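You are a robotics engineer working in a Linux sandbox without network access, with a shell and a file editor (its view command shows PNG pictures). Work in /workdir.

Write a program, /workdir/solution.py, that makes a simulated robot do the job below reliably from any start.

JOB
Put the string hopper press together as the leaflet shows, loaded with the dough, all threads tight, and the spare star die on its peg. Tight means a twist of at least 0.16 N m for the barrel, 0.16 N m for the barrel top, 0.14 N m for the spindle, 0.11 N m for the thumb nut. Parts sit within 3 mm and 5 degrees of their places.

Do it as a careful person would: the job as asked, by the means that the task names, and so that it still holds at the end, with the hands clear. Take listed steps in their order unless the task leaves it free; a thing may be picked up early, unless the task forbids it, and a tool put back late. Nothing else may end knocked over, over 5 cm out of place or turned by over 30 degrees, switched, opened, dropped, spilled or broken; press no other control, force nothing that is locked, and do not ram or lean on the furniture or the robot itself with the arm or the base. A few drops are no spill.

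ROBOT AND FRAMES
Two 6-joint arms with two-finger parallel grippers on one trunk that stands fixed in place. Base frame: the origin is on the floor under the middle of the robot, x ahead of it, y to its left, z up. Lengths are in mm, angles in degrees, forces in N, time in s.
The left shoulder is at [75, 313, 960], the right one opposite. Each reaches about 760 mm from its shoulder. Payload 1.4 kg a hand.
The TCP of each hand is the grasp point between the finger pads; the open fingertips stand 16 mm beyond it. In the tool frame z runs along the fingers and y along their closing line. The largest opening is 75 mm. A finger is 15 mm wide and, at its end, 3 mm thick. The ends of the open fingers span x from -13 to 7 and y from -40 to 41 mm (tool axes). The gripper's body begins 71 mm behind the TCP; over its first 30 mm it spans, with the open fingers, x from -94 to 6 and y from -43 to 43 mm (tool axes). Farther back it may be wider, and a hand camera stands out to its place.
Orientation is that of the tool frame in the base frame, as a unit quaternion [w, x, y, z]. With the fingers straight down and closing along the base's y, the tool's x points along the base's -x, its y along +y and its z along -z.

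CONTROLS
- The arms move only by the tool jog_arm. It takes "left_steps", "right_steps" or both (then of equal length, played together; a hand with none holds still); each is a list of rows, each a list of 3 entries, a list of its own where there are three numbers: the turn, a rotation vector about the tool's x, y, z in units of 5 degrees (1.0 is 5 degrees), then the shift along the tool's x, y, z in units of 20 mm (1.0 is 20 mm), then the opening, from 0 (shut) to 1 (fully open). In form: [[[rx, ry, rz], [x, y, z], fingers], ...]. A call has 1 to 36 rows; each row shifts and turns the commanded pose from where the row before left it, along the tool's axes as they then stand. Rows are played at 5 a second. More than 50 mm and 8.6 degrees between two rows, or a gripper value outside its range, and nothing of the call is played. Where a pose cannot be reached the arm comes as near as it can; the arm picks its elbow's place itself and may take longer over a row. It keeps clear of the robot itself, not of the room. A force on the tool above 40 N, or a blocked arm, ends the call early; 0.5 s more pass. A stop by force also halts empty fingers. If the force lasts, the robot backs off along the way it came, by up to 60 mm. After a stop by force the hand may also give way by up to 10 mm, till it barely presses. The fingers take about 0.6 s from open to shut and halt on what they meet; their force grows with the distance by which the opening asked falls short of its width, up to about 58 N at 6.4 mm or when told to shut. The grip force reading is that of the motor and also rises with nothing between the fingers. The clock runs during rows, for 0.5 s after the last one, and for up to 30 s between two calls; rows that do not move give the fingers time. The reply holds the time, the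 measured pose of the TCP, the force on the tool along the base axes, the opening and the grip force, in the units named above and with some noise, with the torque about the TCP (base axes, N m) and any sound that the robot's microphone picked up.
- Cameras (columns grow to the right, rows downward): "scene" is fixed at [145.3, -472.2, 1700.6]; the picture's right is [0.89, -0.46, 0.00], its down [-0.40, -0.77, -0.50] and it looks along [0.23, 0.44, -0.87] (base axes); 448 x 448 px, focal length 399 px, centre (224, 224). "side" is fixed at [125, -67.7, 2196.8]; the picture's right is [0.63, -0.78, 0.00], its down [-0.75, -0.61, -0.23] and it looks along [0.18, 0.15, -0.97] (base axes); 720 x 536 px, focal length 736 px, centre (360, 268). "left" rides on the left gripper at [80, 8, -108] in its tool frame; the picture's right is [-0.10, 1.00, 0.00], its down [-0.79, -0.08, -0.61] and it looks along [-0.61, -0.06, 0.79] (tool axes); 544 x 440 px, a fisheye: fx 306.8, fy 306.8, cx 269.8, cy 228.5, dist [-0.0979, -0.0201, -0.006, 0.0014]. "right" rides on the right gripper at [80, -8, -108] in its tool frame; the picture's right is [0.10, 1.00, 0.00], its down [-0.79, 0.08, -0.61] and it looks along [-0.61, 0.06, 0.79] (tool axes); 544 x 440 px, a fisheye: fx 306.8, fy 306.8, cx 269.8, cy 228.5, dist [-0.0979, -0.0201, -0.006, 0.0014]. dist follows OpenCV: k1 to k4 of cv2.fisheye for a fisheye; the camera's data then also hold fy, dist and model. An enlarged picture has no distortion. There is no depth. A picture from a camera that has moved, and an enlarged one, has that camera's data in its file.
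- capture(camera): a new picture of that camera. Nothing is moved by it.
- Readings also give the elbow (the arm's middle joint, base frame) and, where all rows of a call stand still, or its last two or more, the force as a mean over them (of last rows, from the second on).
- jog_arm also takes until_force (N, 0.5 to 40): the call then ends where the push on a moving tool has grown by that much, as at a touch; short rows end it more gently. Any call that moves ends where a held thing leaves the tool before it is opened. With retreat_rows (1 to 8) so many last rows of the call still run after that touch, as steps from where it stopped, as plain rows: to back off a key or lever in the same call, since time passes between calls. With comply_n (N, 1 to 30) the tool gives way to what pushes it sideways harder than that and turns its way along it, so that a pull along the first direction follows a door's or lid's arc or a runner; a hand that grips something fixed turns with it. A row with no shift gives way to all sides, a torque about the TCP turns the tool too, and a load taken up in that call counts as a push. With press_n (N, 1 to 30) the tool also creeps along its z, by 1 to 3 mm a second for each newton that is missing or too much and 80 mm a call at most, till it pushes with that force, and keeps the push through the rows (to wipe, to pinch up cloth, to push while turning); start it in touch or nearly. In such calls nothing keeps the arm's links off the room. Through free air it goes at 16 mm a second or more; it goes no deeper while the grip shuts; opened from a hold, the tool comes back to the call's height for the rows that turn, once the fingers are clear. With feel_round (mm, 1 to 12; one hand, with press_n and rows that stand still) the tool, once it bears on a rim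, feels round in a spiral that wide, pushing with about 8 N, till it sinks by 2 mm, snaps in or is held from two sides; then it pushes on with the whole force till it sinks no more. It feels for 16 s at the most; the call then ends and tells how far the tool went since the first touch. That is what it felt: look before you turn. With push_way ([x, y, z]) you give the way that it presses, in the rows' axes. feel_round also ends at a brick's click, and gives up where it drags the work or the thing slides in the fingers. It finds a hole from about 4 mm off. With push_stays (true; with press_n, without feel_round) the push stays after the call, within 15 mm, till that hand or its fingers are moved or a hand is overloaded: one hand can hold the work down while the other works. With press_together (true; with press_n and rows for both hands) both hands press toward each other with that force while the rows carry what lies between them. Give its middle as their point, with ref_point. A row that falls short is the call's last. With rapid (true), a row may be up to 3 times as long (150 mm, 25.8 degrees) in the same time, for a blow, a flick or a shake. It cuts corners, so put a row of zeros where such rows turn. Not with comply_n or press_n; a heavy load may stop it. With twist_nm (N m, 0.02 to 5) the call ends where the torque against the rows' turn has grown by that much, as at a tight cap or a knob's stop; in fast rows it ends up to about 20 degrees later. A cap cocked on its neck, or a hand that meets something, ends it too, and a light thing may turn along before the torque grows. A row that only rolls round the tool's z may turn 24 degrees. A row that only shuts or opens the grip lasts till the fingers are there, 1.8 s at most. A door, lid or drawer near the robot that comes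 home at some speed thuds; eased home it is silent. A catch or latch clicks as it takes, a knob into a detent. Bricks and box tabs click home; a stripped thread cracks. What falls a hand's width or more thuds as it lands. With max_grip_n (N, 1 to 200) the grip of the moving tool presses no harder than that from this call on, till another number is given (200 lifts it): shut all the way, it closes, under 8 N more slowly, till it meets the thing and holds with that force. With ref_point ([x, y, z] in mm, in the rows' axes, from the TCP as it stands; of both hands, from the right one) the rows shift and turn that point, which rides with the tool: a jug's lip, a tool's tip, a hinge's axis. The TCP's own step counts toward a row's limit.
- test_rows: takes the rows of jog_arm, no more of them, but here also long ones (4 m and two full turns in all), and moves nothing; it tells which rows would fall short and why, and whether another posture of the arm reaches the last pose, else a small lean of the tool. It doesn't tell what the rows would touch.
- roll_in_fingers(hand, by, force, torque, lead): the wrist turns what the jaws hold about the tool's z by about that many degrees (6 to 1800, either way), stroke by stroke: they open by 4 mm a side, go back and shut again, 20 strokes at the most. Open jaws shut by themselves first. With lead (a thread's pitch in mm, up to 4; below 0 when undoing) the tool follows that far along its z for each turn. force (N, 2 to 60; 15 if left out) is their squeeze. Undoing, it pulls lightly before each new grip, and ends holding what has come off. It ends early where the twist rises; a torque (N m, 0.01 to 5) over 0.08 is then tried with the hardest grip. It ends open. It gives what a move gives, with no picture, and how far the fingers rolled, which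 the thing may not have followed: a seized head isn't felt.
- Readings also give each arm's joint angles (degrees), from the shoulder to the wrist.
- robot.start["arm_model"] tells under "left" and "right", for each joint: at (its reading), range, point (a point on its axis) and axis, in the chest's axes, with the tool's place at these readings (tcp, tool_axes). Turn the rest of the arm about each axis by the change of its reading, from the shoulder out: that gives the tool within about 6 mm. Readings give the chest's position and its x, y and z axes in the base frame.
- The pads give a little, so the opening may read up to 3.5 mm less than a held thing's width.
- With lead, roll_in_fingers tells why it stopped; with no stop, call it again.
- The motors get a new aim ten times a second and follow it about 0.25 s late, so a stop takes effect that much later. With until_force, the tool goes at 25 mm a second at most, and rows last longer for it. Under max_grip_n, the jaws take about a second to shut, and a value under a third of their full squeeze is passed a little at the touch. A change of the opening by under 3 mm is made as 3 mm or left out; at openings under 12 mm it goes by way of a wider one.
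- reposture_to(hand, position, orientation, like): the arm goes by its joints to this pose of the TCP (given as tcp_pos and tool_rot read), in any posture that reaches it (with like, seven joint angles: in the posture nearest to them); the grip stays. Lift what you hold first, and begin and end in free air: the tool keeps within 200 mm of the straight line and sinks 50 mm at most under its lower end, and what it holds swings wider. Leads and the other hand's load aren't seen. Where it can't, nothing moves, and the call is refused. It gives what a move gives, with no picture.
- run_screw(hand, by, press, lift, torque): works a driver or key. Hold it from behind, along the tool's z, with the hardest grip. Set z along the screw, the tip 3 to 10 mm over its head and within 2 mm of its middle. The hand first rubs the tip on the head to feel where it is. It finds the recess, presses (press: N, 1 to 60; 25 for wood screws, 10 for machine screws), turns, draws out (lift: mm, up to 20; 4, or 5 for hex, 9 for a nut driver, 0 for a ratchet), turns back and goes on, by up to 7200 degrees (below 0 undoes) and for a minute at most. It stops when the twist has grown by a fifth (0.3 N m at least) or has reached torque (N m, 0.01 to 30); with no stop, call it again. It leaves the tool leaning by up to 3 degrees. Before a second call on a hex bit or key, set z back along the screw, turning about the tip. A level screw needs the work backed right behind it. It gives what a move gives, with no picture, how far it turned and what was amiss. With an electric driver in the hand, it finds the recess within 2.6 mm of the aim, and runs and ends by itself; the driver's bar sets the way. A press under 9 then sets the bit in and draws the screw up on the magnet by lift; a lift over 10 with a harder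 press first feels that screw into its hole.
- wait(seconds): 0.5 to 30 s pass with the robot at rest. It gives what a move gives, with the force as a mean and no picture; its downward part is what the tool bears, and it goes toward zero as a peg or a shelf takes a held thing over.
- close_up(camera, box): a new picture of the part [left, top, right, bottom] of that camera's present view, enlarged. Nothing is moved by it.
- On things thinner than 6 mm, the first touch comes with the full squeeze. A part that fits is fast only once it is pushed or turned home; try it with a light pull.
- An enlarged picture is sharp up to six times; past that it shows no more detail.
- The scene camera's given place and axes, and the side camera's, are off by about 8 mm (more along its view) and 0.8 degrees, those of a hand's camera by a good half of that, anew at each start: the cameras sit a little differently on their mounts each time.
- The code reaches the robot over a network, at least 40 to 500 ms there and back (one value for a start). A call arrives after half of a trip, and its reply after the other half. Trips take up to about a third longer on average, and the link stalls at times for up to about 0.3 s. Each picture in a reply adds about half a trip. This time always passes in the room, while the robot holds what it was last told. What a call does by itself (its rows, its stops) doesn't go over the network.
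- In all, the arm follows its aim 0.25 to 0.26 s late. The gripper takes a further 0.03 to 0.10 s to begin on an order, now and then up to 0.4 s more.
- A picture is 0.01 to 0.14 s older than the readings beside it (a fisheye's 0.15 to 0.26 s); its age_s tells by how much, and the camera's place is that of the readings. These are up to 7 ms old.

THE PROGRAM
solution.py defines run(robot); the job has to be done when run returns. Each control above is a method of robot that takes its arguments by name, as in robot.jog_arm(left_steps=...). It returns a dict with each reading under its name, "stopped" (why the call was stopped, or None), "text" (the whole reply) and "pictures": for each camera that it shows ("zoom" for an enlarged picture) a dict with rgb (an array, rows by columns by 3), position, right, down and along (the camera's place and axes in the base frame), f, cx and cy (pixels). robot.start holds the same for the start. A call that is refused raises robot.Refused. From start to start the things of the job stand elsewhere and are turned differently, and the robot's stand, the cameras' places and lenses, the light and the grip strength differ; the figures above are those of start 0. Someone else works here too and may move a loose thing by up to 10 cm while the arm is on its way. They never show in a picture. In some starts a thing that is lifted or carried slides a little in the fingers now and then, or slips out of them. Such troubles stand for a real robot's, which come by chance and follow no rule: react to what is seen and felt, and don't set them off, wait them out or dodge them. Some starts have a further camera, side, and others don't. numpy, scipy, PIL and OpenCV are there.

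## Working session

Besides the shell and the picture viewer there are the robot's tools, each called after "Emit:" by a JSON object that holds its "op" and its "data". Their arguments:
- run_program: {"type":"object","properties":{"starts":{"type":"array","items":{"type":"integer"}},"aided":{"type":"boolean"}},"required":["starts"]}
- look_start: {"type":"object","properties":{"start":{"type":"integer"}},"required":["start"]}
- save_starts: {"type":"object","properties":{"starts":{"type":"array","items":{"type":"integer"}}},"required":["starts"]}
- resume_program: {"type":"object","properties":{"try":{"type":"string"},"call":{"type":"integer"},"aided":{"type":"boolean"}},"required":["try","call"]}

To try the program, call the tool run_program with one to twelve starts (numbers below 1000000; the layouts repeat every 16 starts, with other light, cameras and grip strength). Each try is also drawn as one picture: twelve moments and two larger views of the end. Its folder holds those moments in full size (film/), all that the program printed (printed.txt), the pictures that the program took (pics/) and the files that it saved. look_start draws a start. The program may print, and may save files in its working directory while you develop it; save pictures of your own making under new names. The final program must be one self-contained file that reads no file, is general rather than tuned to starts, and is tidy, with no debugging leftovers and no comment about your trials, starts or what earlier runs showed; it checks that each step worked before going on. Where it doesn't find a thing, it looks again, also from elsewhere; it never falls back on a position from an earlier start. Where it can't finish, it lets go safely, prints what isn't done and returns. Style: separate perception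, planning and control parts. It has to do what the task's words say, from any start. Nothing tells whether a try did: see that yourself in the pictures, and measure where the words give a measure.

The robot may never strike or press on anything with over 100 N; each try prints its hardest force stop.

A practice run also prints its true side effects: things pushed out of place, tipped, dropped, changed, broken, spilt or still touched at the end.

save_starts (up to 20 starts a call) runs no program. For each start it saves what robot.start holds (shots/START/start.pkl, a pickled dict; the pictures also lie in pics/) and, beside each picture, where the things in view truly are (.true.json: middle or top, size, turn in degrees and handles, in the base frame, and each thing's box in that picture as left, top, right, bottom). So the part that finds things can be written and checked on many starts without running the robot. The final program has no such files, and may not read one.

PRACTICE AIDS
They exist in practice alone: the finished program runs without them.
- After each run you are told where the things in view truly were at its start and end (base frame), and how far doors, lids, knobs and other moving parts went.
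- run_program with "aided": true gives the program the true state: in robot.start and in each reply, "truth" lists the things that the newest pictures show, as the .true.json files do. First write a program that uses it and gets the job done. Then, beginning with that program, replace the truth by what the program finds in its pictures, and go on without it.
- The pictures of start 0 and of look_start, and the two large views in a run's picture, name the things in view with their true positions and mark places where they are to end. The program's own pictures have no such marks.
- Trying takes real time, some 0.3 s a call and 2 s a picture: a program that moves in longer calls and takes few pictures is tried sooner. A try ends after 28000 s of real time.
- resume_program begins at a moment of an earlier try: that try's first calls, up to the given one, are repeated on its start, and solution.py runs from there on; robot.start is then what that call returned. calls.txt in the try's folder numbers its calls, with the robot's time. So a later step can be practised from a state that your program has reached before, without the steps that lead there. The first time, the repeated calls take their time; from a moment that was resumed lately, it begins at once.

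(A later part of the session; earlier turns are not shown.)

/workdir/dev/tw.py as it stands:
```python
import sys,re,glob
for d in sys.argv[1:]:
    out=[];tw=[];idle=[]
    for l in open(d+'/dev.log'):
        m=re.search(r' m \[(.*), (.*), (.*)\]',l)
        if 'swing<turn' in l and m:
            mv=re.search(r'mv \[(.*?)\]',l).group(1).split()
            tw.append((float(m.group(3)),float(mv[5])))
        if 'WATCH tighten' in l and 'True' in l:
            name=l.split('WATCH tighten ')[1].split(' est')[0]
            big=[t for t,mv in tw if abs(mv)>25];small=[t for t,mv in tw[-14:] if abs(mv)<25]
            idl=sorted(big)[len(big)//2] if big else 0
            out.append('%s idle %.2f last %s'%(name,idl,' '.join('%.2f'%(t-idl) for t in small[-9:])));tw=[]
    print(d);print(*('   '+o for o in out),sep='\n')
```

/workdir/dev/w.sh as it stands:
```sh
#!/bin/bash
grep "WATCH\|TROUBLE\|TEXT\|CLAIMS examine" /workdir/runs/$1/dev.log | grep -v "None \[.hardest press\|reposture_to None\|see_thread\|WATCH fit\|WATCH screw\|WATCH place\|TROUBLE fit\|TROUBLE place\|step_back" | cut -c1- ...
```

Emit:
{"op": "run_program", "data": {"starts": [91,106,104,100,102,105,97,96,103,98,99,101], "aided": true}}

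```text
start 91: the program ran to its end; ended at 1535 s after 702 calls; force stops 0; side effects: none; picture: runs/070_start91/film.png
truly, at the start (base frame, mm): press stand middle [514.0, 171.0, 761.0], turned 19.0 degrees; brass die middle [415.0, 355.0, 735.0], turned -90.0 degrees; star die middle [415.0, 460.0, 735.0], turned -90.0 degrees; dough roll middle [536.0, 488.0, 751.0], turned 91.0 degrees; piston middle [410.0, -51.0, 736.0], turned -89.0 degrees; cross handle middle [487.0, -99.0, 731.0], turned -89.0 degrees; barrel middle [565.0, -47.0, 765.0], turned -89.0 degrees; barrel top middle [530.0, 384.0, 742.0], turned -80.0 degrees; spindle middle [568.0, -152.0, 769.0], turned -89.0 degrees; thumb nut middle [413.0, -156.0, 736.0], turned -89.0 degrees; parts tray middle [480.0, 415.0, 727.0], turned -90.0 degrees; parts tray middle [487.0, -109.0, 733.0], turned -89.0 degrees
truly, at the end (base frame, mm): press stand middle [410.0, 129.0, 761.0], turned 19.0 degrees; brass die middle [434.0, 138.0, 800.0], turned -125.0 degrees; star die middle [349.0, 108.0, 741.0], turned -104.0 degrees; dough roll middle [434.0, 135.0, 829.0], turned 48.0 degrees; piston middle [433.0, 138.0, 868.0], turned -67.0 degrees; cross handle middle [433.0, 138.0, 961.0], turned -69.0 degrees; barrel middle [433.0, 137.0, 831.0], turned -19.0 degrees; barrel top middle [433.0, 137.0, 880.0], turned -59.0 degrees; spindle middle [433.0, 137.0, 927.0], turned -68.0 degrees; thumb nut middle [433.0, 137.0, 974.0], turned -10.0 degrees; parts tray middle [480.0, 415.0, 727.0], turned -90.0 degrees; parts tray middle [487.0, -109.0, 733.0], turned -89.0 degrees
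Attempt 1 to fit the spindle failed: a move was stopped: stopped in row 6 (right hand): the held thing left the tool; the commanded pose is now the measured one.
The press is together, and the star die is on its peg.
calls 702 real 2186s

start 106: the program ran to its end; ended at 1355 s after 737 calls; force stops 0; side effects: none; picture: runs/070_start106/film.png
truly, at the start (base frame, mm): press stand middle [582.0, -41.0, 761.0], turned -111.0 degrees; brass die middle [415.0, 155.0, 735.0], turned -90.0 degrees; star die middle [415.0, 260.0, 735.0], turned -90.0 degrees; dough roll middle [555.0, 287.0, 751.0], turned -38.0 degrees; piston middle [400.0, -246.0, 736.0], turned -88.0 degrees; cross handle middle [477.0, -293.0, 731.0], turned -88.0 degrees; barrel middle [555.0, -240.0, 765.0], turned -88.0 degrees; barrel top middle [590.0, 141.0, 742.0], turned 56.0 degrees; spindle middle [559.0, -345.0, 769.0], turned -88.0 degrees; thumb nut middle [404.0, -351.0, 736.0], turned -88.0 degrees; parts tray middle [477.0, -303.0, 733.0], turned -88.0 degrees; yellow t-shirt middle [532.0, 550.0, 742.0], its own corners (two of the hem, then the upper outer ends) [[481.0, 526.0, 723.0], [536.0, 556.0, 722.0], [565.0, 488.0, 721.0], [488.0, 665.0, 721.0]], the middle of its top edge [577.0, 585.0, 722.0], 22% lying open; parts tray middle [480.0, 215.0, 727.0], turned -90.0 degrees
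truly, at the end (base frame, mm): press stand middle [413.0, -25.0, 761.0], turned -139.0 degrees; brass die middle [394.0, -42.0, 800.0], turned -115.0 degrees; star die middle [462.0, 16.0, 741.0], turned -90.0 degrees; dough roll middle [394.0, -44.0, 829.0], turned -85.0 degrees; piston middle [395.0, -41.0, 868.0], turned -62.0 degrees; cross handle middle [395.0, -41.0, 961.0], turned 15.0 degrees; barrel middle [394.0, -42.0, 831.0], turned -1.0 degrees; barrel top middle [394.0, -42.0, 880.0], turned 68.0 degrees; spindle middle [394.0, -42.0, 927.0], turned 16.0 degrees; thumb nut middle [394.0, -42.0, 974.0], turned 24.0 degrees; parts tray middle [477.0, -303.0, 733.0], turned -88.0 degrees; yellow t-shirt middle [532.0, 550.0, 742.0], its own corners (two of the hem, then the upper outer ends) [[481.0, 526.0, 723.0], [536.0, 556.0, 722.0], [565.0, 488.0, 721.0], [488.0, 665.0, 721.0]], the middle of its top edge [577.0, 585.0, 722.0], 22% lying open; parts tray middle [480.0, 215.0, 727.0], turned -90.0 degrees
The press is together, and the star die is on its peg.
calls 737 real 2027s

start 104: the program ran to its end; ended at 1596 s after 875 calls; force stops 0; side effects: none; picture: runs/070_start104/film.png
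truly, at the start (base frame, mm): press stand middle [573.0, 78.0, 761.0], turned 6.0 degrees; brass die middle [424.0, 261.0, 735.0], turned -87.0 degrees; star die middle [419.0, 366.0, 735.0], turned -87.0 degrees; dough roll middle [609.0, 389.0, 751.0], turned -113.0 degrees; piston middle [403.0, -140.0, 736.0], turned -96.0 degrees; cross handle middle [473.0, -198.0, 731.0], turned -96.0 degrees; barrel middle [558.0, -156.0, 765.0], turned -96.0 degrees; barrel top middle [518.0, 359.0, 742.0], turned 180.0 degrees; spindle middle [547.0, -260.0, 769.0], turned -96.0 degrees; thumb nut middle [393.0, -245.0, 736.0], turned -96.0 degrees; parts tray middle [486.0, 325.0, 727.0], turned -87.0 degrees; yellow t-shirt middle [532.0, 650.0, 742.0], its own corners (two of the hem, then the upper outer ends) [[481.0, 626.0, 723.0], [536.0, 656.0, 722.0], [565.0, 588.0, 721.0], [488.0, 765.0, 721.0]], the middle of its top edge [578.0, 685.0, 722.0], 22% lying open; parts tray middle [472.0, -208.0, 733.0], turned -96.0 degrees
truly, at the end (base frame, mm): press stand middle [407.0, 34.0, 761.0], turned 2.0 degrees; brass die middle [432.0, 35.0, 800.0], turned -119.0 degrees; star die middle [343.0, 32.0, 741.0], turned -114.0 degrees; dough roll middle [433.0, 34.0, 829.0], turned -163.0 degrees; piston middle [432.0, 36.0, 868.0], turned -79.0 degrees; cross handle middle [432.0, 36.0, 961.0], turned -119.0 degrees; barrel middle [432.0, 35.0, 831.0], turned -33.0 degrees; barrel top middle [432.0, 35.0, 880.0], turned -165.0 degrees; spindle middle [432.0, 35.0, 927.0], turned -31.0 degrees; thumb nut middle [432.0, 35.0, 974.0], turned -44.0 degrees; parts tray middle [486.0, 325.0, 727.0], turned -87.0 degrees; parts tray middle [472.0, -208.0, 733.0],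 turned -96.0 degrees; yellow t-shirt middle [532.0, 650.0, 742.0], its own corners (two of the hem, then the upper outer ends) [[481.0, 626.0, 723.0], [536.0, 656.0, 722.0], [565.0, 588.0, 721.0], [488.0, 765.0, 721.0]], the middle of its top edge [578.0, 685.0, 722.0], 22% lying open
The press is together, and the star die is on its peg.
calls 875 real 2406s

start 100: the program ran to its end; ended at 1384 s after 746 calls; force stops 0; side effects: none; picture: runs/070_start100/film.png
truly, at the start (base frame, mm): press stand middle [437.0, 146.0, 761.0], turned 25.0 degrees; brass die middle [367.0, 351.0, 735.0], turned -89.0 degrees; star die middle [366.0, 456.0, 735.0], turned -89.0 degrees; dough roll middle [430.0, 410.0, 751.0], turned -108.0 degrees; piston middle [365.0, -53.0, 736.0], turned -90.0 degrees; cross handle middle [440.0, -104.0, 731.0], turned -90.0 degrees; barrel middle [520.0, -54.0, 765.0], turned -90.0 degrees; barrel top middle [526.0, 357.0, 742.0], turned -63.0 degrees; spindle middle [519.0, -159.0, 769.0], turned -90.0 degrees; thumb nut middle [364.0, -158.0, 736.0], turned -90.0 degrees; parts tray middle [431.0, 412.0, 727.0], turned -89.0 degrees; parts tray middle [439.0, -114.0, 733.0], turned -90.0 degrees
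truly, at the end (base frame, mm): press stand middle [354.0, 149.0, 761.0], turned 58.0 degrees; brass die middle [368.0, 171.0, 800.0], turned -154.0 degrees; star die middle [320.0, 95.0, 741.0], turned -160.0 degrees; dough roll middle [369.0, 169.0, 829.0], turned -149.0 degrees; piston middle [368.0, 170.0, 868.0], turned -63.0 degrees; cross handle middle [368.0, 171.0, 961.0], turned -32.0 degrees; barrel middle [368.0, 170.0, 831.0], turned -16.0 degrees; barrel top middle [368.0, 170.0, 880.0], turned -33.0 degrees; spindle middle [368.0, 170.0, 927.0], turned -32.0 degrees; thumb nut middle [368.0, 170.0, 974.0], turned -1.0 degrees; parts tray middle [431.0, 412.0, 727.0], turned -89.0 degrees; parts tray middle [439.0, -114.0, 733.0], turned -90.0 degrees; yellow t-shirt middle [482.0, 750.0, 742.0], its own corners (two of the hem, then the upper outer ends) [[431.0, 727.0, 723.0], [486.0, 756.0, 722.0], [515.0, 688.0, 721.0], [438.0, 865.0, 721.0]], the middle of its top edge [528.0, 785.0, 722.0], 22% lying open
The press is together, and the star die is on its peg.
calls 746 real 2220s

start 102: the program ran to its end; ended at 1401 s after 730 calls; force stops 0; side effects: none; picture: runs/070_start102/film.png
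truly, at the start (base frame, mm): press stand middle [500.0, 110.0, 761.0], turned 93.0 degrees; brass die middle [412.0, 320.0, 735.0], turned -89.0 degrees; star die middle [411.0, 425.0, 735.0], turned -89.0 degrees; dough roll middle [561.0, 414.0, 751.0], turned -116.0 degrees; piston middle [393.0, -106.0, 736.0], turned -88.0 degrees; cross handle middle [469.0, -153.0, 731.0], turned -88.0 degrees; barrel middle [547.0, -101.0, 765.0], turned -88.0 degrees; barrel top middle [514.0, 323.0, 742.0], turned -18.0 degrees; spindle middle [550.0, -206.0, 769.0], turned -88.0 degrees; thumb nut middle [395.0, -211.0, 736.0], turned -88.0 degrees; parts tray middle [477.0, 381.0, 727.0], turned -89.0 degrees; parts tray middle [469.0, -163.0, 733.0], turned -88.0 degrees
truly, at the end (base frame, mm): press stand middle [363.0, 76.0, 761.0], turned 95.0 degrees; brass die middle [361.0, 101.0, 800.0], turned -124.0 degrees; star die middle [367.0, 13.0, 741.0], turned -148.0 degrees; dough roll middle [361.0, 101.0, 829.0], turned -160.0 degrees; piston middle [361.0, 101.0, 868.0], turned -71.0 degrees; cross handle middle [361.0, 101.0, 961.0], turned -115.0 degrees; barrel middle [361.0, 101.0, 831.0], turned -20.0 degrees; barrel top middle [361.0, 101.0, 880.0], turned 5.0 degrees; spindle middle [361.0, 101.0, 927.0], turned -24.0 degrees; thumb nut middle [361.0, 101.0, 974.0], turned -31.0 degrees; parts tray middle [477.0, 381.0, 727.0], turned -89.0 degrees; parts tray middle [469.0, -163.0, 733.0], turned -88.0 degrees; yellow t-shirt middle [532.0, 700.0, 742.0], its own corners (two of the hem, then the upper outer ends) [[481.0, 676.0, 723.0], [536.0, 706.0, 722.0], [565.0, 638.0, 721.0], [488.0, 815.0, 721.0]], the middle of its top edge [578.0,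 735.0, 722.0], 22% lying open
The press is together, and the star die is on its peg.
calls 730 real 2165s

start 105: the program ran to its end; ended at 1431 s after 786 calls; force stops 0; side effects: none; picture: runs/070_start105/film.png
truly, at the start (base frame, mm): press stand middle [520.0, 152.0, 761.0], turned -103.0 degrees; brass die middle [368.0, 375.0, 735.0], turned -85.0 degrees; star die middle [359.0, 480.0, 735.0], turned -85.0 degrees; dough roll middle [496.0, 453.0, 751.0], turned 43.0 degrees; piston middle [335.0, -72.0, 736.0], turned -81.0 degrees; cross handle middle [417.0, -111.0, 731.0], turned -81.0 degrees; barrel middle [489.0, -49.0, 765.0], turned -81.0 degrees; barrel top middle [456.0, 348.0, 742.0], turned -107.0 degrees; spindle middle [504.0, -153.0, 769.0], turned -81.0 degrees; thumb nut middle [351.0, -176.0, 736.0], turned -81.0 degrees; parts tray middle [418.0, -121.0, 733.0], turned -81.0 degrees; parts tray middle [427.0, 441.0, 727.0], turned -85.0 degrees
truly, at the end (base frame, mm): press stand middle [333.0, 126.0, 761.0], turned -96.0 degrees; brass die middle [330.0, 101.0, 800.0], turned -134.0 degrees; star die middle [339.0, 190.0, 741.0], turned -70.0 degrees; dough roll middle [332.0, 100.0, 829.0], turned -14.0 degrees; piston middle [330.0, 100.0, 868.0], turned -64.0 degrees; cross handle middle [330.0, 101.0, 961.0], turned -98.0 degrees; barrel middle [330.0, 101.0, 831.0], turned 9.0 degrees; barrel top middle [330.0, 101.0, 880.0], turned -88.0 degrees; spindle middle [330.0, 101.0, 927.0], turned -5.0 degrees; thumb nut middle [330.0, 101.0, 974.0], turned -18.0 degrees; parts tray middle [427.0, 441.0, 727.0], turned -85.0 degrees; parts tray middle [418.0, -121.0, 733.0], turned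 -81.0 degrees; yellow t-shirt middle [482.0, 750.0, 742.0], its own corners (two of the hem, then the upper outer ends) [[431.0, 727.0, 723.0], [486.0, 756.0, 722.0], [514.0, 688.0, 721.0], [438.0, 865.0, 721.0]], the middle of its top edge [527.0, 785.0, 722.0], 22% lying open
The press is together, and the star die is on its peg.
calls 786 real 2204s

start 97: the program ran to its end; ended at 1410 s after 740 calls; force stops 0; side effects: none; picture: runs/070_start97/film.png
truly, at the start (base frame, mm): press stand middle [513.0, 50.0, 761.0], turned -79.0 degrees; brass die middle [312.0, 243.0, 735.0], turned -87.0 degrees; star die middle [307.0, 348.0, 735.0], turned -87.0 degrees; dough roll middle [386.0, 327.0, 751.0], turned -103.0 degrees; piston middle [303.0, -156.0, 736.0], turned -88.0 degrees; cross handle middle [380.0, -203.0, 731.0], turned -88.0 degrees; barrel middle [457.0, -150.0, 765.0], turned -88.0 degrees; barrel top middle [432.0, 233.0, 742.0], turned 72.0 degrees; spindle middle [462.0, -255.0, 769.0], turned -88.0 degrees; thumb nut middle [307.0, -261.0, 736.0], turned -88.0 degrees; parts tray middle [380.0, -213.0, 733.0], turned -88.0 degrees; parts tray middle [374.0, 306.0, 727.0], turned -87.0 degrees
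truly, at the end (base frame, mm): press stand middle [324.0, 38.0, 761.0], turned -86.0 degrees; brass die middle [325.0, 13.0, 800.0], turned -124.0 degrees; star die middle [320.0, 102.0, 741.0], turned -51.0 degrees; dough roll middle [324.0, 13.0, 829.0], turned -153.0 degrees; piston middle [327.0, 13.0, 868.0], turned -66.0 degrees; cross handle middle [326.0, 12.0, 961.0], turned -163.0 degrees; barrel middle [326.0, 13.0, 831.0], turned 6.0 degrees; barrel top middle [326.0, 13.0, 880.0], turned 89.0 degrees; spindle middle [326.0, 13.0, 927.0], turned 17.0 degrees; thumb nut middle [326.0, 13.0, 974.0], turned -38.0 degrees; parts tray middle [374.0, 306.0, 727.0], turned -87.0 degrees; parts tray middle [380.0, -213.0, 733.0], turned -88.0 degrees; yellow t-shirt middle [432.0, 650.0, 742.0], its own corners (two of the hem, then the upper outer ends) [[381.0, 627.0, 723.0], [436.0, 656.0, 722.0], [465.0, 588.0, 721.0], [388.0, 765.0, 721.0]], the middle of its top edge [478.0, 685.0, 722.0], 22% lying open
Attempt 1 to fit the dough failed: a move was stopped: stopped in row 21 (left hand): the held thing left the tool; the commanded pose is now the measured one.
The press is together, and the star die is on its peg.
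calls 740 real 2116s

start 96: the program ran to its end; ended at 1530 s after 747 calls; force stops 0; side effects: none; picture: runs/070_start96/film.png
truly, at the start (base frame, mm): press stand middle [520.0, 114.0, 761.0], turned 172.0 degrees; brass die middle [444.0, 320.0, 735.0], turned -93.0 degrees; star die middle [449.0, 424.0, 735.0], turned -93.0 degrees; dough roll middle [569.0, 418.0, 751.0], turned -93.0 degrees; piston middle [403.0, -112.0, 736.0], turned -83.0 degrees; cross handle middle [483.0, -152.0, 731.0], turned -83.0 degrees; barrel middle [556.0, -93.0, 765.0], turned -83.0 degrees; barrel top middle [590.0, 335.0, 742.0], turned -64.0 degrees; spindle middle [569.0, -197.0, 769.0], turned -83.0 degrees; thumb nut middle [416.0, -216.0, 736.0], turned -83.0 degrees; parts tray middle [512.0, 376.0, 727.0], turned -93.0 degrees; yellow t-shirt middle [532.0, 700.0, 742.0], its own corners (two of the hem, then the upper outer ends) [[481.0, 676.0, 723.0], [536.0, 706.0, 722.0], [565.0, 638.0, 721.0], [488.0, 815.0, 721.0]], the middle of its top edge [578.0, 735.0, 722.0], 22% lying open
truly, at the end (base frame, mm): press stand middle [402.0, 73.0, 761.0], turned 171.0 degrees; brass die middle [377.0, 76.0, 800.0], turned -131.0 degrees; star die middle [465.0, 64.0, 741.0], turned -140.0 degrees; dough roll middle [379.0, 75.0, 829.0], turned -138.0 degrees; piston middle [378.0, 76.0, 868.0], turned -61.0 degrees; cross handle middle [378.0, 76.0, 961.0], turned -94.0 degrees; barrel middle [378.0, 76.0, 831.0], turned 4.0 degrees; barrel top middle [378.0, 76.0, 880.0], turned -44.0 degrees; spindle middle [378.0, 76.0, 927.0], turned -5.0 degrees; thumb nut middle [378.0, 76.0, 974.0], turned -25.0 degrees; parts tray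 middle [512.0, 376.0, 727.0], turned -93.0 degrees; parts tray middle [484.0, -162.0, 733.0], turned -83.0 degrees; yellow t-shirt middle [532.0, 700.0, 742.0], its own corners (two of the hem, then the upper outer ends) [[481.0, 676.0, 723.0], [536.0, 706.0, 722.0], [565.0, 638.0, 721.0], [488.0, 815.0, 721.0]], the middle of its top edge [578.0, 735.0, 722.0], 22% lying open
The press is together, and the star die is on its peg.
calls 747 real 2163s

start 103: the program ran to its end; ended at 1632 s after 766 calls; force stops 0; side effects: none; picture: runs/070_start103/film.png
truly, at the start (base frame, mm): press stand middle [548.0, -3.0, 761.0], turned 130.0 degrees; brass die middle [441.0, 221.0, 735.0], turned -94.0 degrees; star die middle [449.0, 326.0, 735.0], turned -94.0 degrees; dough roll middle [569.0, 316.0, 751.0], turned -94.0 degrees; piston middle [403.0, -216.0, 736.0], turned -89.0 degrees; cross handle middle [479.0, -264.0, 731.0], turned -89.0 degrees; barrel middle [558.0, -213.0, 765.0], turned -89.0 degrees; barrel top middle [588.0, 246.0, 742.0], turned -8.0 degrees; spindle middle [560.0, -318.0, 769.0], turned -89.0 degrees; thumb nut middle [405.0, -321.0, 736.0], turned -89.0 degrees; parts tray middle [479.0, -274.0, 733.0], turned -89.0 degrees; parts tray middle [511.0, 276.0, 727.0], turned -94.0 degrees; yellow t-shirt middle [532.0, 600.0, 742.0], its own corners (two of the hem, then the upper outer ends) [[481.0, 576.0, 723.0], [536.0, 606.0, 722.0], [565.0, 538.0, 721.0], [488.0, 715.0, 721.0]], the middle of its top edge [578.0, 635.0, 722.0], 22% lying open
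truly, at the end (base frame, mm): press stand middle [422.0, -13.0, 761.0], turned 140.0 degrees; brass die middle [403.0, 2.0, 800.0], turned -124.0 degrees; star die middle [472.0, -55.0, 741.0], turned -155.0 degrees; dough roll middle [402.0, 4.0, 829.0], turned -107.0 degrees; piston middle [402.0, 3.0, 868.0], turned -62.0 degrees; cross handle middle [402.0, 3.0, 961.0], turned -176.0 degrees; barrel middle [402.0, 3.0, 831.0], turned 1.0 degrees; barrel top middle [402.0, 3.0, 880.0], turned 12.0 degrees; spindle middle [402.0, 3.0, 927.0], turned 1.0 degrees; thumb nut middle [402.0, 3.0, 974.0], turned -13.0 degrees; parts tray middle [511.0, 276.0, 727.0], turned -94.0 degrees; parts tray middle [479.0, -274.0, 733.0], turned -89.0 degrees; yellow t-shirt middle [532.0, 600.0, 742.0], its own corners (two of the hem, then the upper outer ends) [[481.0, 576.0, 723.0], [536.0, 606.0, 722.0], [565.0, 538.0, 721.0], [488.0, 715.0, 721.0]], the middle of its top edge [578.0, 635.0, 722.0], 22% lying open
Attempt 1 to fit the dough failed: a move was stopped: stopped in row 6 (left hand): the held thing left the tool; the commanded pose is now the measured one.
The press is together, and the star die is on its peg.
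calls 766 real 2334s

start 98: the program ran to its end; ended at 1495 s after 805 calls; force stops 0; side effects: none; picture: runs/070_start98/film.png
truly, at the start (base frame, mm): press stand middle [490.0, 51.0, 761.0], turned 75.0 degrees; brass die middle [410.0, 252.0, 735.0], turned -91.0 degrees; star die middle [411.0, 357.0, 735.0], turned -91.0 degrees; dough roll middle [603.0, 370.0, 751.0], turned 15.0 degrees; piston middle [386.0, -156.0, 736.0], turned -92.0 degrees; cross handle middle [459.0, -208.0, 731.0], turned -92.0 degrees; barrel middle [541.0, -160.0, 765.0], turned -92.0 degrees; barrel top middle [563.0, 277.0, 742.0], turned 123.0 degrees; spindle middle [538.0, -265.0, 769.0], turned -92.0 degrees; thumb nut middle [383.0, -260.0, 736.0], turned -92.0 degrees; parts tray middle [476.0, 311.0, 727.0], turned -91.0 degrees; parts tray middle [459.0, -218.0, 733.0], turned -92.0 degrees
truly, at the end (base frame, mm): press stand middle [398.0, 36.0, 761.0], turned 75.0 degrees; star die middle [381.0, -25.0, 741.0], turned -164.0 degrees; dough roll middle [404.0, 59.0, 829.0], turned -31.0 degrees; piston middle [406.0, 61.0, 868.0], turned -69.0 degrees; cross handle middle [405.0, 61.0, 961.0], turned -99.0 degrees; barrel middle [405.0, 61.0, 831.0], turned -2.0 degrees; barrel top middle [405.0, 61.0, 880.0], turned 151.0 degrees; spindle middle [405.0, 61.0, 927.0], turned -11.0 degrees; thumb nut middle [405.0, 61.0, 974.0], turned -32.0 degrees; parts tray middle [476.0, 311.0, 727.0], turned -91.0 degrees; parts tray middle [459.0, -218.0, 733.0], turned -92.0 degrees; yellow t-shirt middle [532.0, 650.0, 742.0], its own corners (two of the hem, then the upper outer ends) [[481.0, 626.0, 723.0], [536.0, 656.0,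 722.0], [565.0, 588.0, 721.0], [488.0, 765.0, 721.0]], the middle of its top edge [578.0, 685.0, 722.0], 22% lying open
Attempt 1 to fit the dough failed: the dough is not as it was.
The press is together, and the star die is on its peg.
calls 805 real 2246s

start 99: the program ran to its end; ended at 1859 s after 933 calls; force stops 0; side effects: none; picture: runs/070_start99/film.png
truly, at the start (base frame, mm): press stand middle [533.0, 50.0, 761.0], turned -33.0 degrees; brass die middle [496.0, 263.0, 735.0], turned -86.0 degrees; star die middle [488.0, 367.0, 735.0], turned -86.0 degrees; dough roll middle [564.0, 280.0, 751.0], turned -79.0 degrees; piston middle [434.0, -164.0, 736.0], turned -88.0 degrees; cross handle middle [511.0, -210.0, 731.0], turned -88.0 degrees; barrel middle [589.0, -157.0, 765.0], turned -88.0 degrees; barrel top middle [652.0, 296.0, 742.0], turned -42.0 degrees; spindle middle [594.0, -262.0, 769.0], turned -88.0 degrees; thumb nut middle [439.0, -269.0, 736.0], turned -88.0 degrees; parts tray middle [556.0, 328.0, 727.0], turned -86.0 degrees; parts tray middle [512.0, -220.0, 733.0], turned -88.0 degrees
truly, at the end (base frame, mm): press stand middle [462.0, 25.0, 761.0], turned -40.0 degrees; brass die middle [482.0, 9.0, 800.0], turned -115.0 degrees; star die middle [413.0, 66.0, 741.0], turned -143.0 degrees; dough roll middle [484.0, 9.0, 829.0], turned -111.0 degrees; piston middle [482.0, 9.0, 868.0], turned -72.0 degrees; cross handle middle [482.0, 8.0, 961.0], turned -114.0 degrees; barrel middle [482.0, 9.0, 831.0], turned -38.0 degrees; barrel top middle [482.0, 9.0, 880.0], turned -36.0 degrees; spindle middle [482.0, 9.0, 927.0], turned -27.0 degrees; thumb nut middle [482.0, 9.0, 974.0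], turned -48.0 degrees; parts tray middle [556.0, 327.0, 727.0], turned -86.0 degrees; parts tray middle [512.0, -220.0, 733.0], turned -88.0 degrees; yellow t-shirt middle [582.0, 650.0, 742.0], its own corners (two of the hem, then the upper outer ends) [[531.0, 626.0, 723.0], [586.0, 656.0, 722.0], [615.0, 588.0, 721.0], [538.0, 765.0, 721.0]], the middle of its top edge [628.0, 685.0, 722.0], 22% lying open
Attempt 1 to fit the star die failed: the stand is not to be seen.
The press is together, and the star die is on its peg.
calls 933 real 2767s

start 101: the program ran to its end; ended at 1493 s after 682 calls; force stops 0; side effects: none; picture: runs/070_start101/film.png
truly, at the start (base frame, mm): press stand middle [537.0, -7.0, 761.0], turned -98.0 degrees; brass die middle [412.0, 218.0, 735.0], turned -96.0 degrees; star die middle [422.0, 322.0, 735.0], turned -96.0 degrees; dough roll middle [499.0, 330.0, 751.0], turned -174.0 degrees; piston middle [385.0, -200.0, 736.0], turned -89.0 degrees; cross handle middle [461.0, -248.0, 731.0], turned -89.0 degrees; barrel middle [539.0, -196.0, 765.0], turned -89.0 degrees; barrel top middle [482.0, 238.0, 742.0], turned -94.0 degrees; spindle middle [542.0, -301.0, 769.0], turned -89.0 degrees; thumb nut middle [387.0, -305.0, 736.0], turned -89.0 degrees; parts tray middle [482.0, 271.0, 727.0], turned -96.0 degrees; parts tray middle [461.0, -258.0, 733.0], turned -89.0 degrees
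truly, at the end (base frame, mm): press stand middle [385.0, -19.0, 761.0], turned -97.0 degrees; brass die middle [381.0, -43.0, 800.0], turned -128.0 degrees; star die middle [392.0, 45.0, 741.0], turned 180.0 degrees; dough roll middle [383.0, -45.0, 829.0], turned 136.0 degrees; piston middle [382.0, -43.0, 868.0], turned -67.0 degrees; cross handle middle [382.0, -43.0, 961.0], turned -172.0 degrees; barrel middle [382.0, -43.0, 831.0], turned -3.0 degrees; barrel top middle [382.0, -43.0, 880.0], turned -58.0 degrees; spindle middle [382.0, -43.0, 927.0], turned 9.0 degrees; thumb nut middle [382.0, -43.0, 974.0], turned 5.0 degrees; parts tray middle [482.0, 271.0, 727.0], turned -96.0 degrees; parts tray middle [461.0, -258.0, 733.0], turned -89.0 degrees; yellow t-shirt middle [532.0, 600.0, 742.0], its own corners (two of the hem, then the upper outer ends) [[481.0, 576.0, 723.0], [536.0, 606.0, 722.0], [565.0, 538.0, 721.0], [488.0, 715.0, 721.0]], the middle of its top edge [578.0, 635.0, 722.0], 22% lying open
Attempt 1 to fit the barrel top failed: the barrel top is not as it was.
The press is together, and the star die is on its peg.
calls 682 real 2185s
```

```bash
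cd /workdir; cp -r src dev/old/src_1700; for r in runs/070_*; do python3 dev/tw.py $r | cut -c1-170; done; dev/w.sh 070_start99 150 | head -40
```

```text
runs/070_start100
   barrel idle 0.10 last 0.16 0.21 0.24 0.24 0.25 0.31 0.23 0.41 0.06
   barrel top idle 0.09 last 0.23 0.23 0.28 0.27 0.27 0.28 0.29 0.42 0.12
   spindle idle 0.07 last 0.21 0.20 0.18 0.21 0.20 0.12 0.11 0.15 -0.14
   thumb nut idle 0.07 last 0.22 0.23 0.29 0.22 0.26 0.25 0.28 0.32 0.02
runs/070_start101
   barrel idle 0.10 last 0.12 0.14 0.14 0.17 0.25 0.22 0.26 0.29 0.01
   barrel top idle 0.10 last 0.23 0.27 0.29 0.28 0.27 0.25 0.29 0.50 0.15
   spindle idle 0.07 last 0.14 0.16 0.17 0.20 0.20 0.25 0.24 0.37 0.05
   thumb nut idle 0.06 last 0.10 0.09 0.17 0.21 0.20 0.25 0.28 0.34 -0.05
runs/070_start102
   barrel idle 0.09 last 0.17 0.17 0.15 0.24 0.24 0.23 0.27 0.31 -0.01
   barrel top idle 0.10 last 0.16 0.15 0.19 0.22 0.21 0.21 0.28 0.27 -0.08
   spindle idle 0.05 last 0.16 0.22 0.22 0.22 0.21 0.22 0.25 0.43 0.14
   thumb nut idle 0.05 last 0.10 0.12 0.11 0.17 0.23 0.27 0.30 0.31 -0.03
runs/070_start103
   barrel idle 0.10 last 0.15 0.18 0.18 0.24 0.22 0.20 0.28 0.28 -0.02
   barrel top idle 0.09 last 0.21 0.24 0.25 0.28 0.27 0.25 0.31 0.31 -0.03
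   spindle idle 0.08 last 0.19 0.18 0.24 0.27 0.22 0.23 0.27 0.44 0.20
   thumb nut idle 0.07 last 0.06 0.09 0.11 0.16 0.18 0.21 0.29 0.32 -0.04
runs/070_start104
   barrel idle 0.06 last 0.20 0.21 0.24 0.25 0.30 0.28 0.29 0.39 0.12
   barrel top idle 0.10 last 0.18 0.17 0.22 0.24 0.29 0.28 0.29 0.49 0.17
   spindle idle 0.06 last 0.16 0.20 0.21 0.23 0.29 0.24 0.28 0.40 0.08
   thumb nut idle 0.06 last 0.12 0.12 0.19 0.19 0.25 0.32 0.29 0.32 0.00
runs/070_start105
   barrel idle 0.11 last 0.17 0.24 0.21 0.20 0.28 0.24 0.29 0.47 0.16
   barrel top idle 0.11 last 0.18 0.15 0.17 0.22 0.25 0.20 0.26 0.38 0.06
   spindle idle 0.08 last 0.19 0.19 0.17 0.18 0.18 0.21 0.20 0.19 -0.06
   thumb nut idle 0.08 last 0.09 0.14 0.14 0.21 0.21 0.24 0.30 0.35 0.06
runs/070_start106
   barrel idle 0.10 last 0.15 0.19 0.23 0.23 0.26 0.24 0.31 0.29 -0.01
   barrel top idle 0.08 last -0.37 0.26 0.29 0.28 0.31 -0.02
   spindle idle 0.08 last 0.15 0.14 0.22 0.22 0.21 0.21 0.31 0.40 0.10
   thumb nut idle 0.08 last 0.01 0.08 0.11 0.18 0.19 0.25 0.30 0.32 0.01
runs/070_start91
   barrel idle 0.09 last 0.14 0.21 0.20 0.23 0.24 0.26 0.30 0.33 0.02
   barrel top idle 0.10 last 0.18 0.24 0.24 0.26 0.29 0.25 0.28 0.28 -0.06
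   spindle idle 0.09 last 0.20 0.16 0.20 0.24 0.23 0.23 0.25 0.42 0.05
   thumb nut idle 0.07 last 0.07 0.06 0.20 0.22 0.20 0.27 0.29 0.34 0.04
runs/070_start96
   barrel idle 0.08 last 0.17 0.17 0.21 0.22 0.25 0.23 0.26 0.37 0.01
   barrel top idle 0.11 last 0.19 0.16 0.25 0.24 0.24 0.30 0.26 0.46 0.12
   spindle idle 0.08 last 0.21 0.22 0.21 0.24 0.22 0.22 0.26 0.44 0.08
   thumb nut idle 0.07 last 0.24 0.28 0.27 0.22 0.15 0.16 0.19 0.27 -0.02
runs/070_start97
   barrel idle 0.08 last 0.20 0.22 0.24 0.27 0.27 0.26 0.24 0.57 0.25
   barrel top idle 0.10 last 0.24 0.22 0.25 0.22 0.26 0.26 0.28 0.61 0.26
   spindle idle 0.07 last 0.16 0.20 0.21 0.26 0.25 0.18 0.34 0.43 0.12
   thumb nut idle 0.06 last 0.06 0.06 0.14 0.19 0.23 0.27 0.27 0.33 0.01
runs/070_start98
   barrel idle 0.08 last 0.21 0.26 0.30 0.28 0.28 0.29 0.30 0.51 0.16
   barrel top idle 0.08 last 0.13 0.15 0.19 0.20 0.24 0.25 0.29 0.32 0.01
   spindle idle 0.09 last 0.20 0.25 0.23 0.19 0.14 0.11 0.20 0.26 -0.06
   thumb nut idle 0.05 last 0.04 0.14 0.14 0.17 0.18 0.22 0.29 0.31 -0.02
runs/070_start99
   barrel idle 0.08 last 0.19 0.22 0.26 0.28 0.25 0.27 0.26 0.46 0.13
   barrel top idle 0.10 last 0.18 0.24 0.23 0.26 0.27 0.22 0.35 0.45 0.02
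   spindle idle 0.08 last 0.16 0.17 0.21 0.22 0.25 0.20 0.24 0.40 0.08
   thumb nut idle 0.07 last 0.16 0.19 0.26 0.24 0.23 0.28 0.29 0.31 -0.07
[22] WATCH learn_arm None  None 
[47] WATCH learn_arm None  None 
[65] WATCH prepare None  None 
[81] WATCH drag_stand None  None 
[97] WATCH drag_stand None  None 
[97] WATCH draw_stand_near None  None 
[111] WATCH take star die  off [ 74. 301.] z 31 yaw -46 tilt 0 stand [481.   9.] -40 
[114] WATCH bring star die  off [ 1. -0.] z 44 yaw -88 tilt 0 stand [481.   9.] -40 -30.32464755270762
[120] TROUBLE put_in star die the stand is not to be seen ([414.0, 64.0, 754.0], [752.0, 756.0], -128.0, 1)
[125] WATCH bring star die  off [ 0. -0.] z 42 yaw -103 tilt 0 stand [481.   9.] -40 -45.33480197995563
[146] WATCH put_in star die  off [-1. -0.] z 20 yaw -103 tilt 0 stand [481.   9.] -40 
[149] WATCH confirm star die est z 19.8 off [-1. -0.] z 20 yaw -103 tilt 0 stand [481.   9.] -40 
[160] WATCH take brass die  off [ 15. 254.] z 30 yaw -45 tilt 1 stand [481.   9.] -40 
[163] WATCH bring brass die  off [1. 2.] z 100 yaw -75 tilt 1 stand [481.   9.] -40 -31.577609045695787
[179] WATCH put_in brass die  off [-0.  0.] z 87 yaw -75 tilt 0 stand [481.   9.] -40 
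[182] WATCH confirm brass die est z 79.0 off [1. 0.] z 79 yaw -75 tilt 0 stand [481.   9.] -40 
[193] WATCH take barrel  off [ 104. -167.] z 16 yaw -48 tilt 1 stand [481.   9.] -40 
[196] WATCH bring barrel  off [-0. -3.] z 97 yaw 2 tilt 1 stand [481.   9.] -40 67.1425762000589
[227] WATCH put_in barrel  off [-0. -1.] z 79 yaw 3 tilt 0 stand [481.   9.] -40 
[229] WATCH start_thread barrel  off [-0.  0.] z 76 yaw -86 tilt 0 stand [481.   9.] -40 0.5002254457476971
[297] WATCH tighten barrel est z 70.3 off [-0.  0.] z 72 yaw -113 tilt 0 stand [481.   9.] -40 False
[331] WATCH tighten barrel est z 70.3 off [-0.  0.] z 71 yaw 139 tilt 0 stand [481.   9.] -40 False
[366] WATCH tighten barrel est z 70.3 off [-0.  0.] z 70 yaw 31 tilt 0 stand [481.   9.] -40 False
[387] WATCH tighten barrel est z 70.3 off [1. 0.] z 70 yaw 2 tilt 0 stand [481.   9.] -40 True
[391] WATCH confirm barrel est z 70.0 off [1. 0.] z 70 yaw 2 tilt 0 stand [481.   9.] -40 
[404] WATCH take dough  off [ 82. 270.] z 18 yaw -40 tilt 0 stand [481.   9.] -40 
[407] WATCH bring dough  off [-2.  3.] z 164 yaw -72 tilt 1 stand [481.   9.] -40 -31.43268784446941
[415] WATCH put_in dough  off [2. 0.] z 120 yaw -72 tilt 1 stand [481.   9.] -40 
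[418] WATCH confirm dough est z 82.0 off [3. 0.] z 82 yaw -71 tilt 0 stand [481.   9.] -40 
[431] WATCH take piston  off [ -51. -175.] z 18 yaw -47 tilt 1 stand [481.   9.] -40 
[434] WATCH bring piston  off [ 2. -1.] z 179 yaw -32 tilt 1 stand [481.   9.] -40 37.13169293238275
[448] WATCH put_in piston  off [1. 0.] z 136 yaw -32 tilt 0 stand [481.   9.] -40 
[451] WATCH confirm piston est z 136.0 off [1. 0.] z 136 yaw -32 tilt 0 stand [481.   9.] -40 
[465] WATCH take barrel top  off [166. 286.] z 8 yaw -2 tilt 1 stand [481.   9.] -40 
[468] WATCH bring barrel top  off [-4.  0.] z 160 yaw 4 tilt 1 stand [481.   9.] -40 8.53451999833348
[488] WATCH put_in barrel top  off [1. 0.] z 148 yaw 4 tilt 0 stand [481.   9.] -40 
[490] WATCH start_thread barrel top  off [-0.  0.] z 148 yaw -105 tilt 0 stand [481.   9.] -40 0.6112448772753685
[564] WATCH tighten barrel top est z 142.2 off [1. 0.] z 142 yaw 4 tilt 0 stand [481.   9.] -40 True
[568] WATCH confirm barrel top est z 142.0 off [1. 0.] z 142 yaw 4 tilt 0 stand [481.   9.] -40 
[580] WATCH take spindle  off [ 111. -271.] z 33 yaw -48 tilt 0 stand [481.   9.] -40 
```

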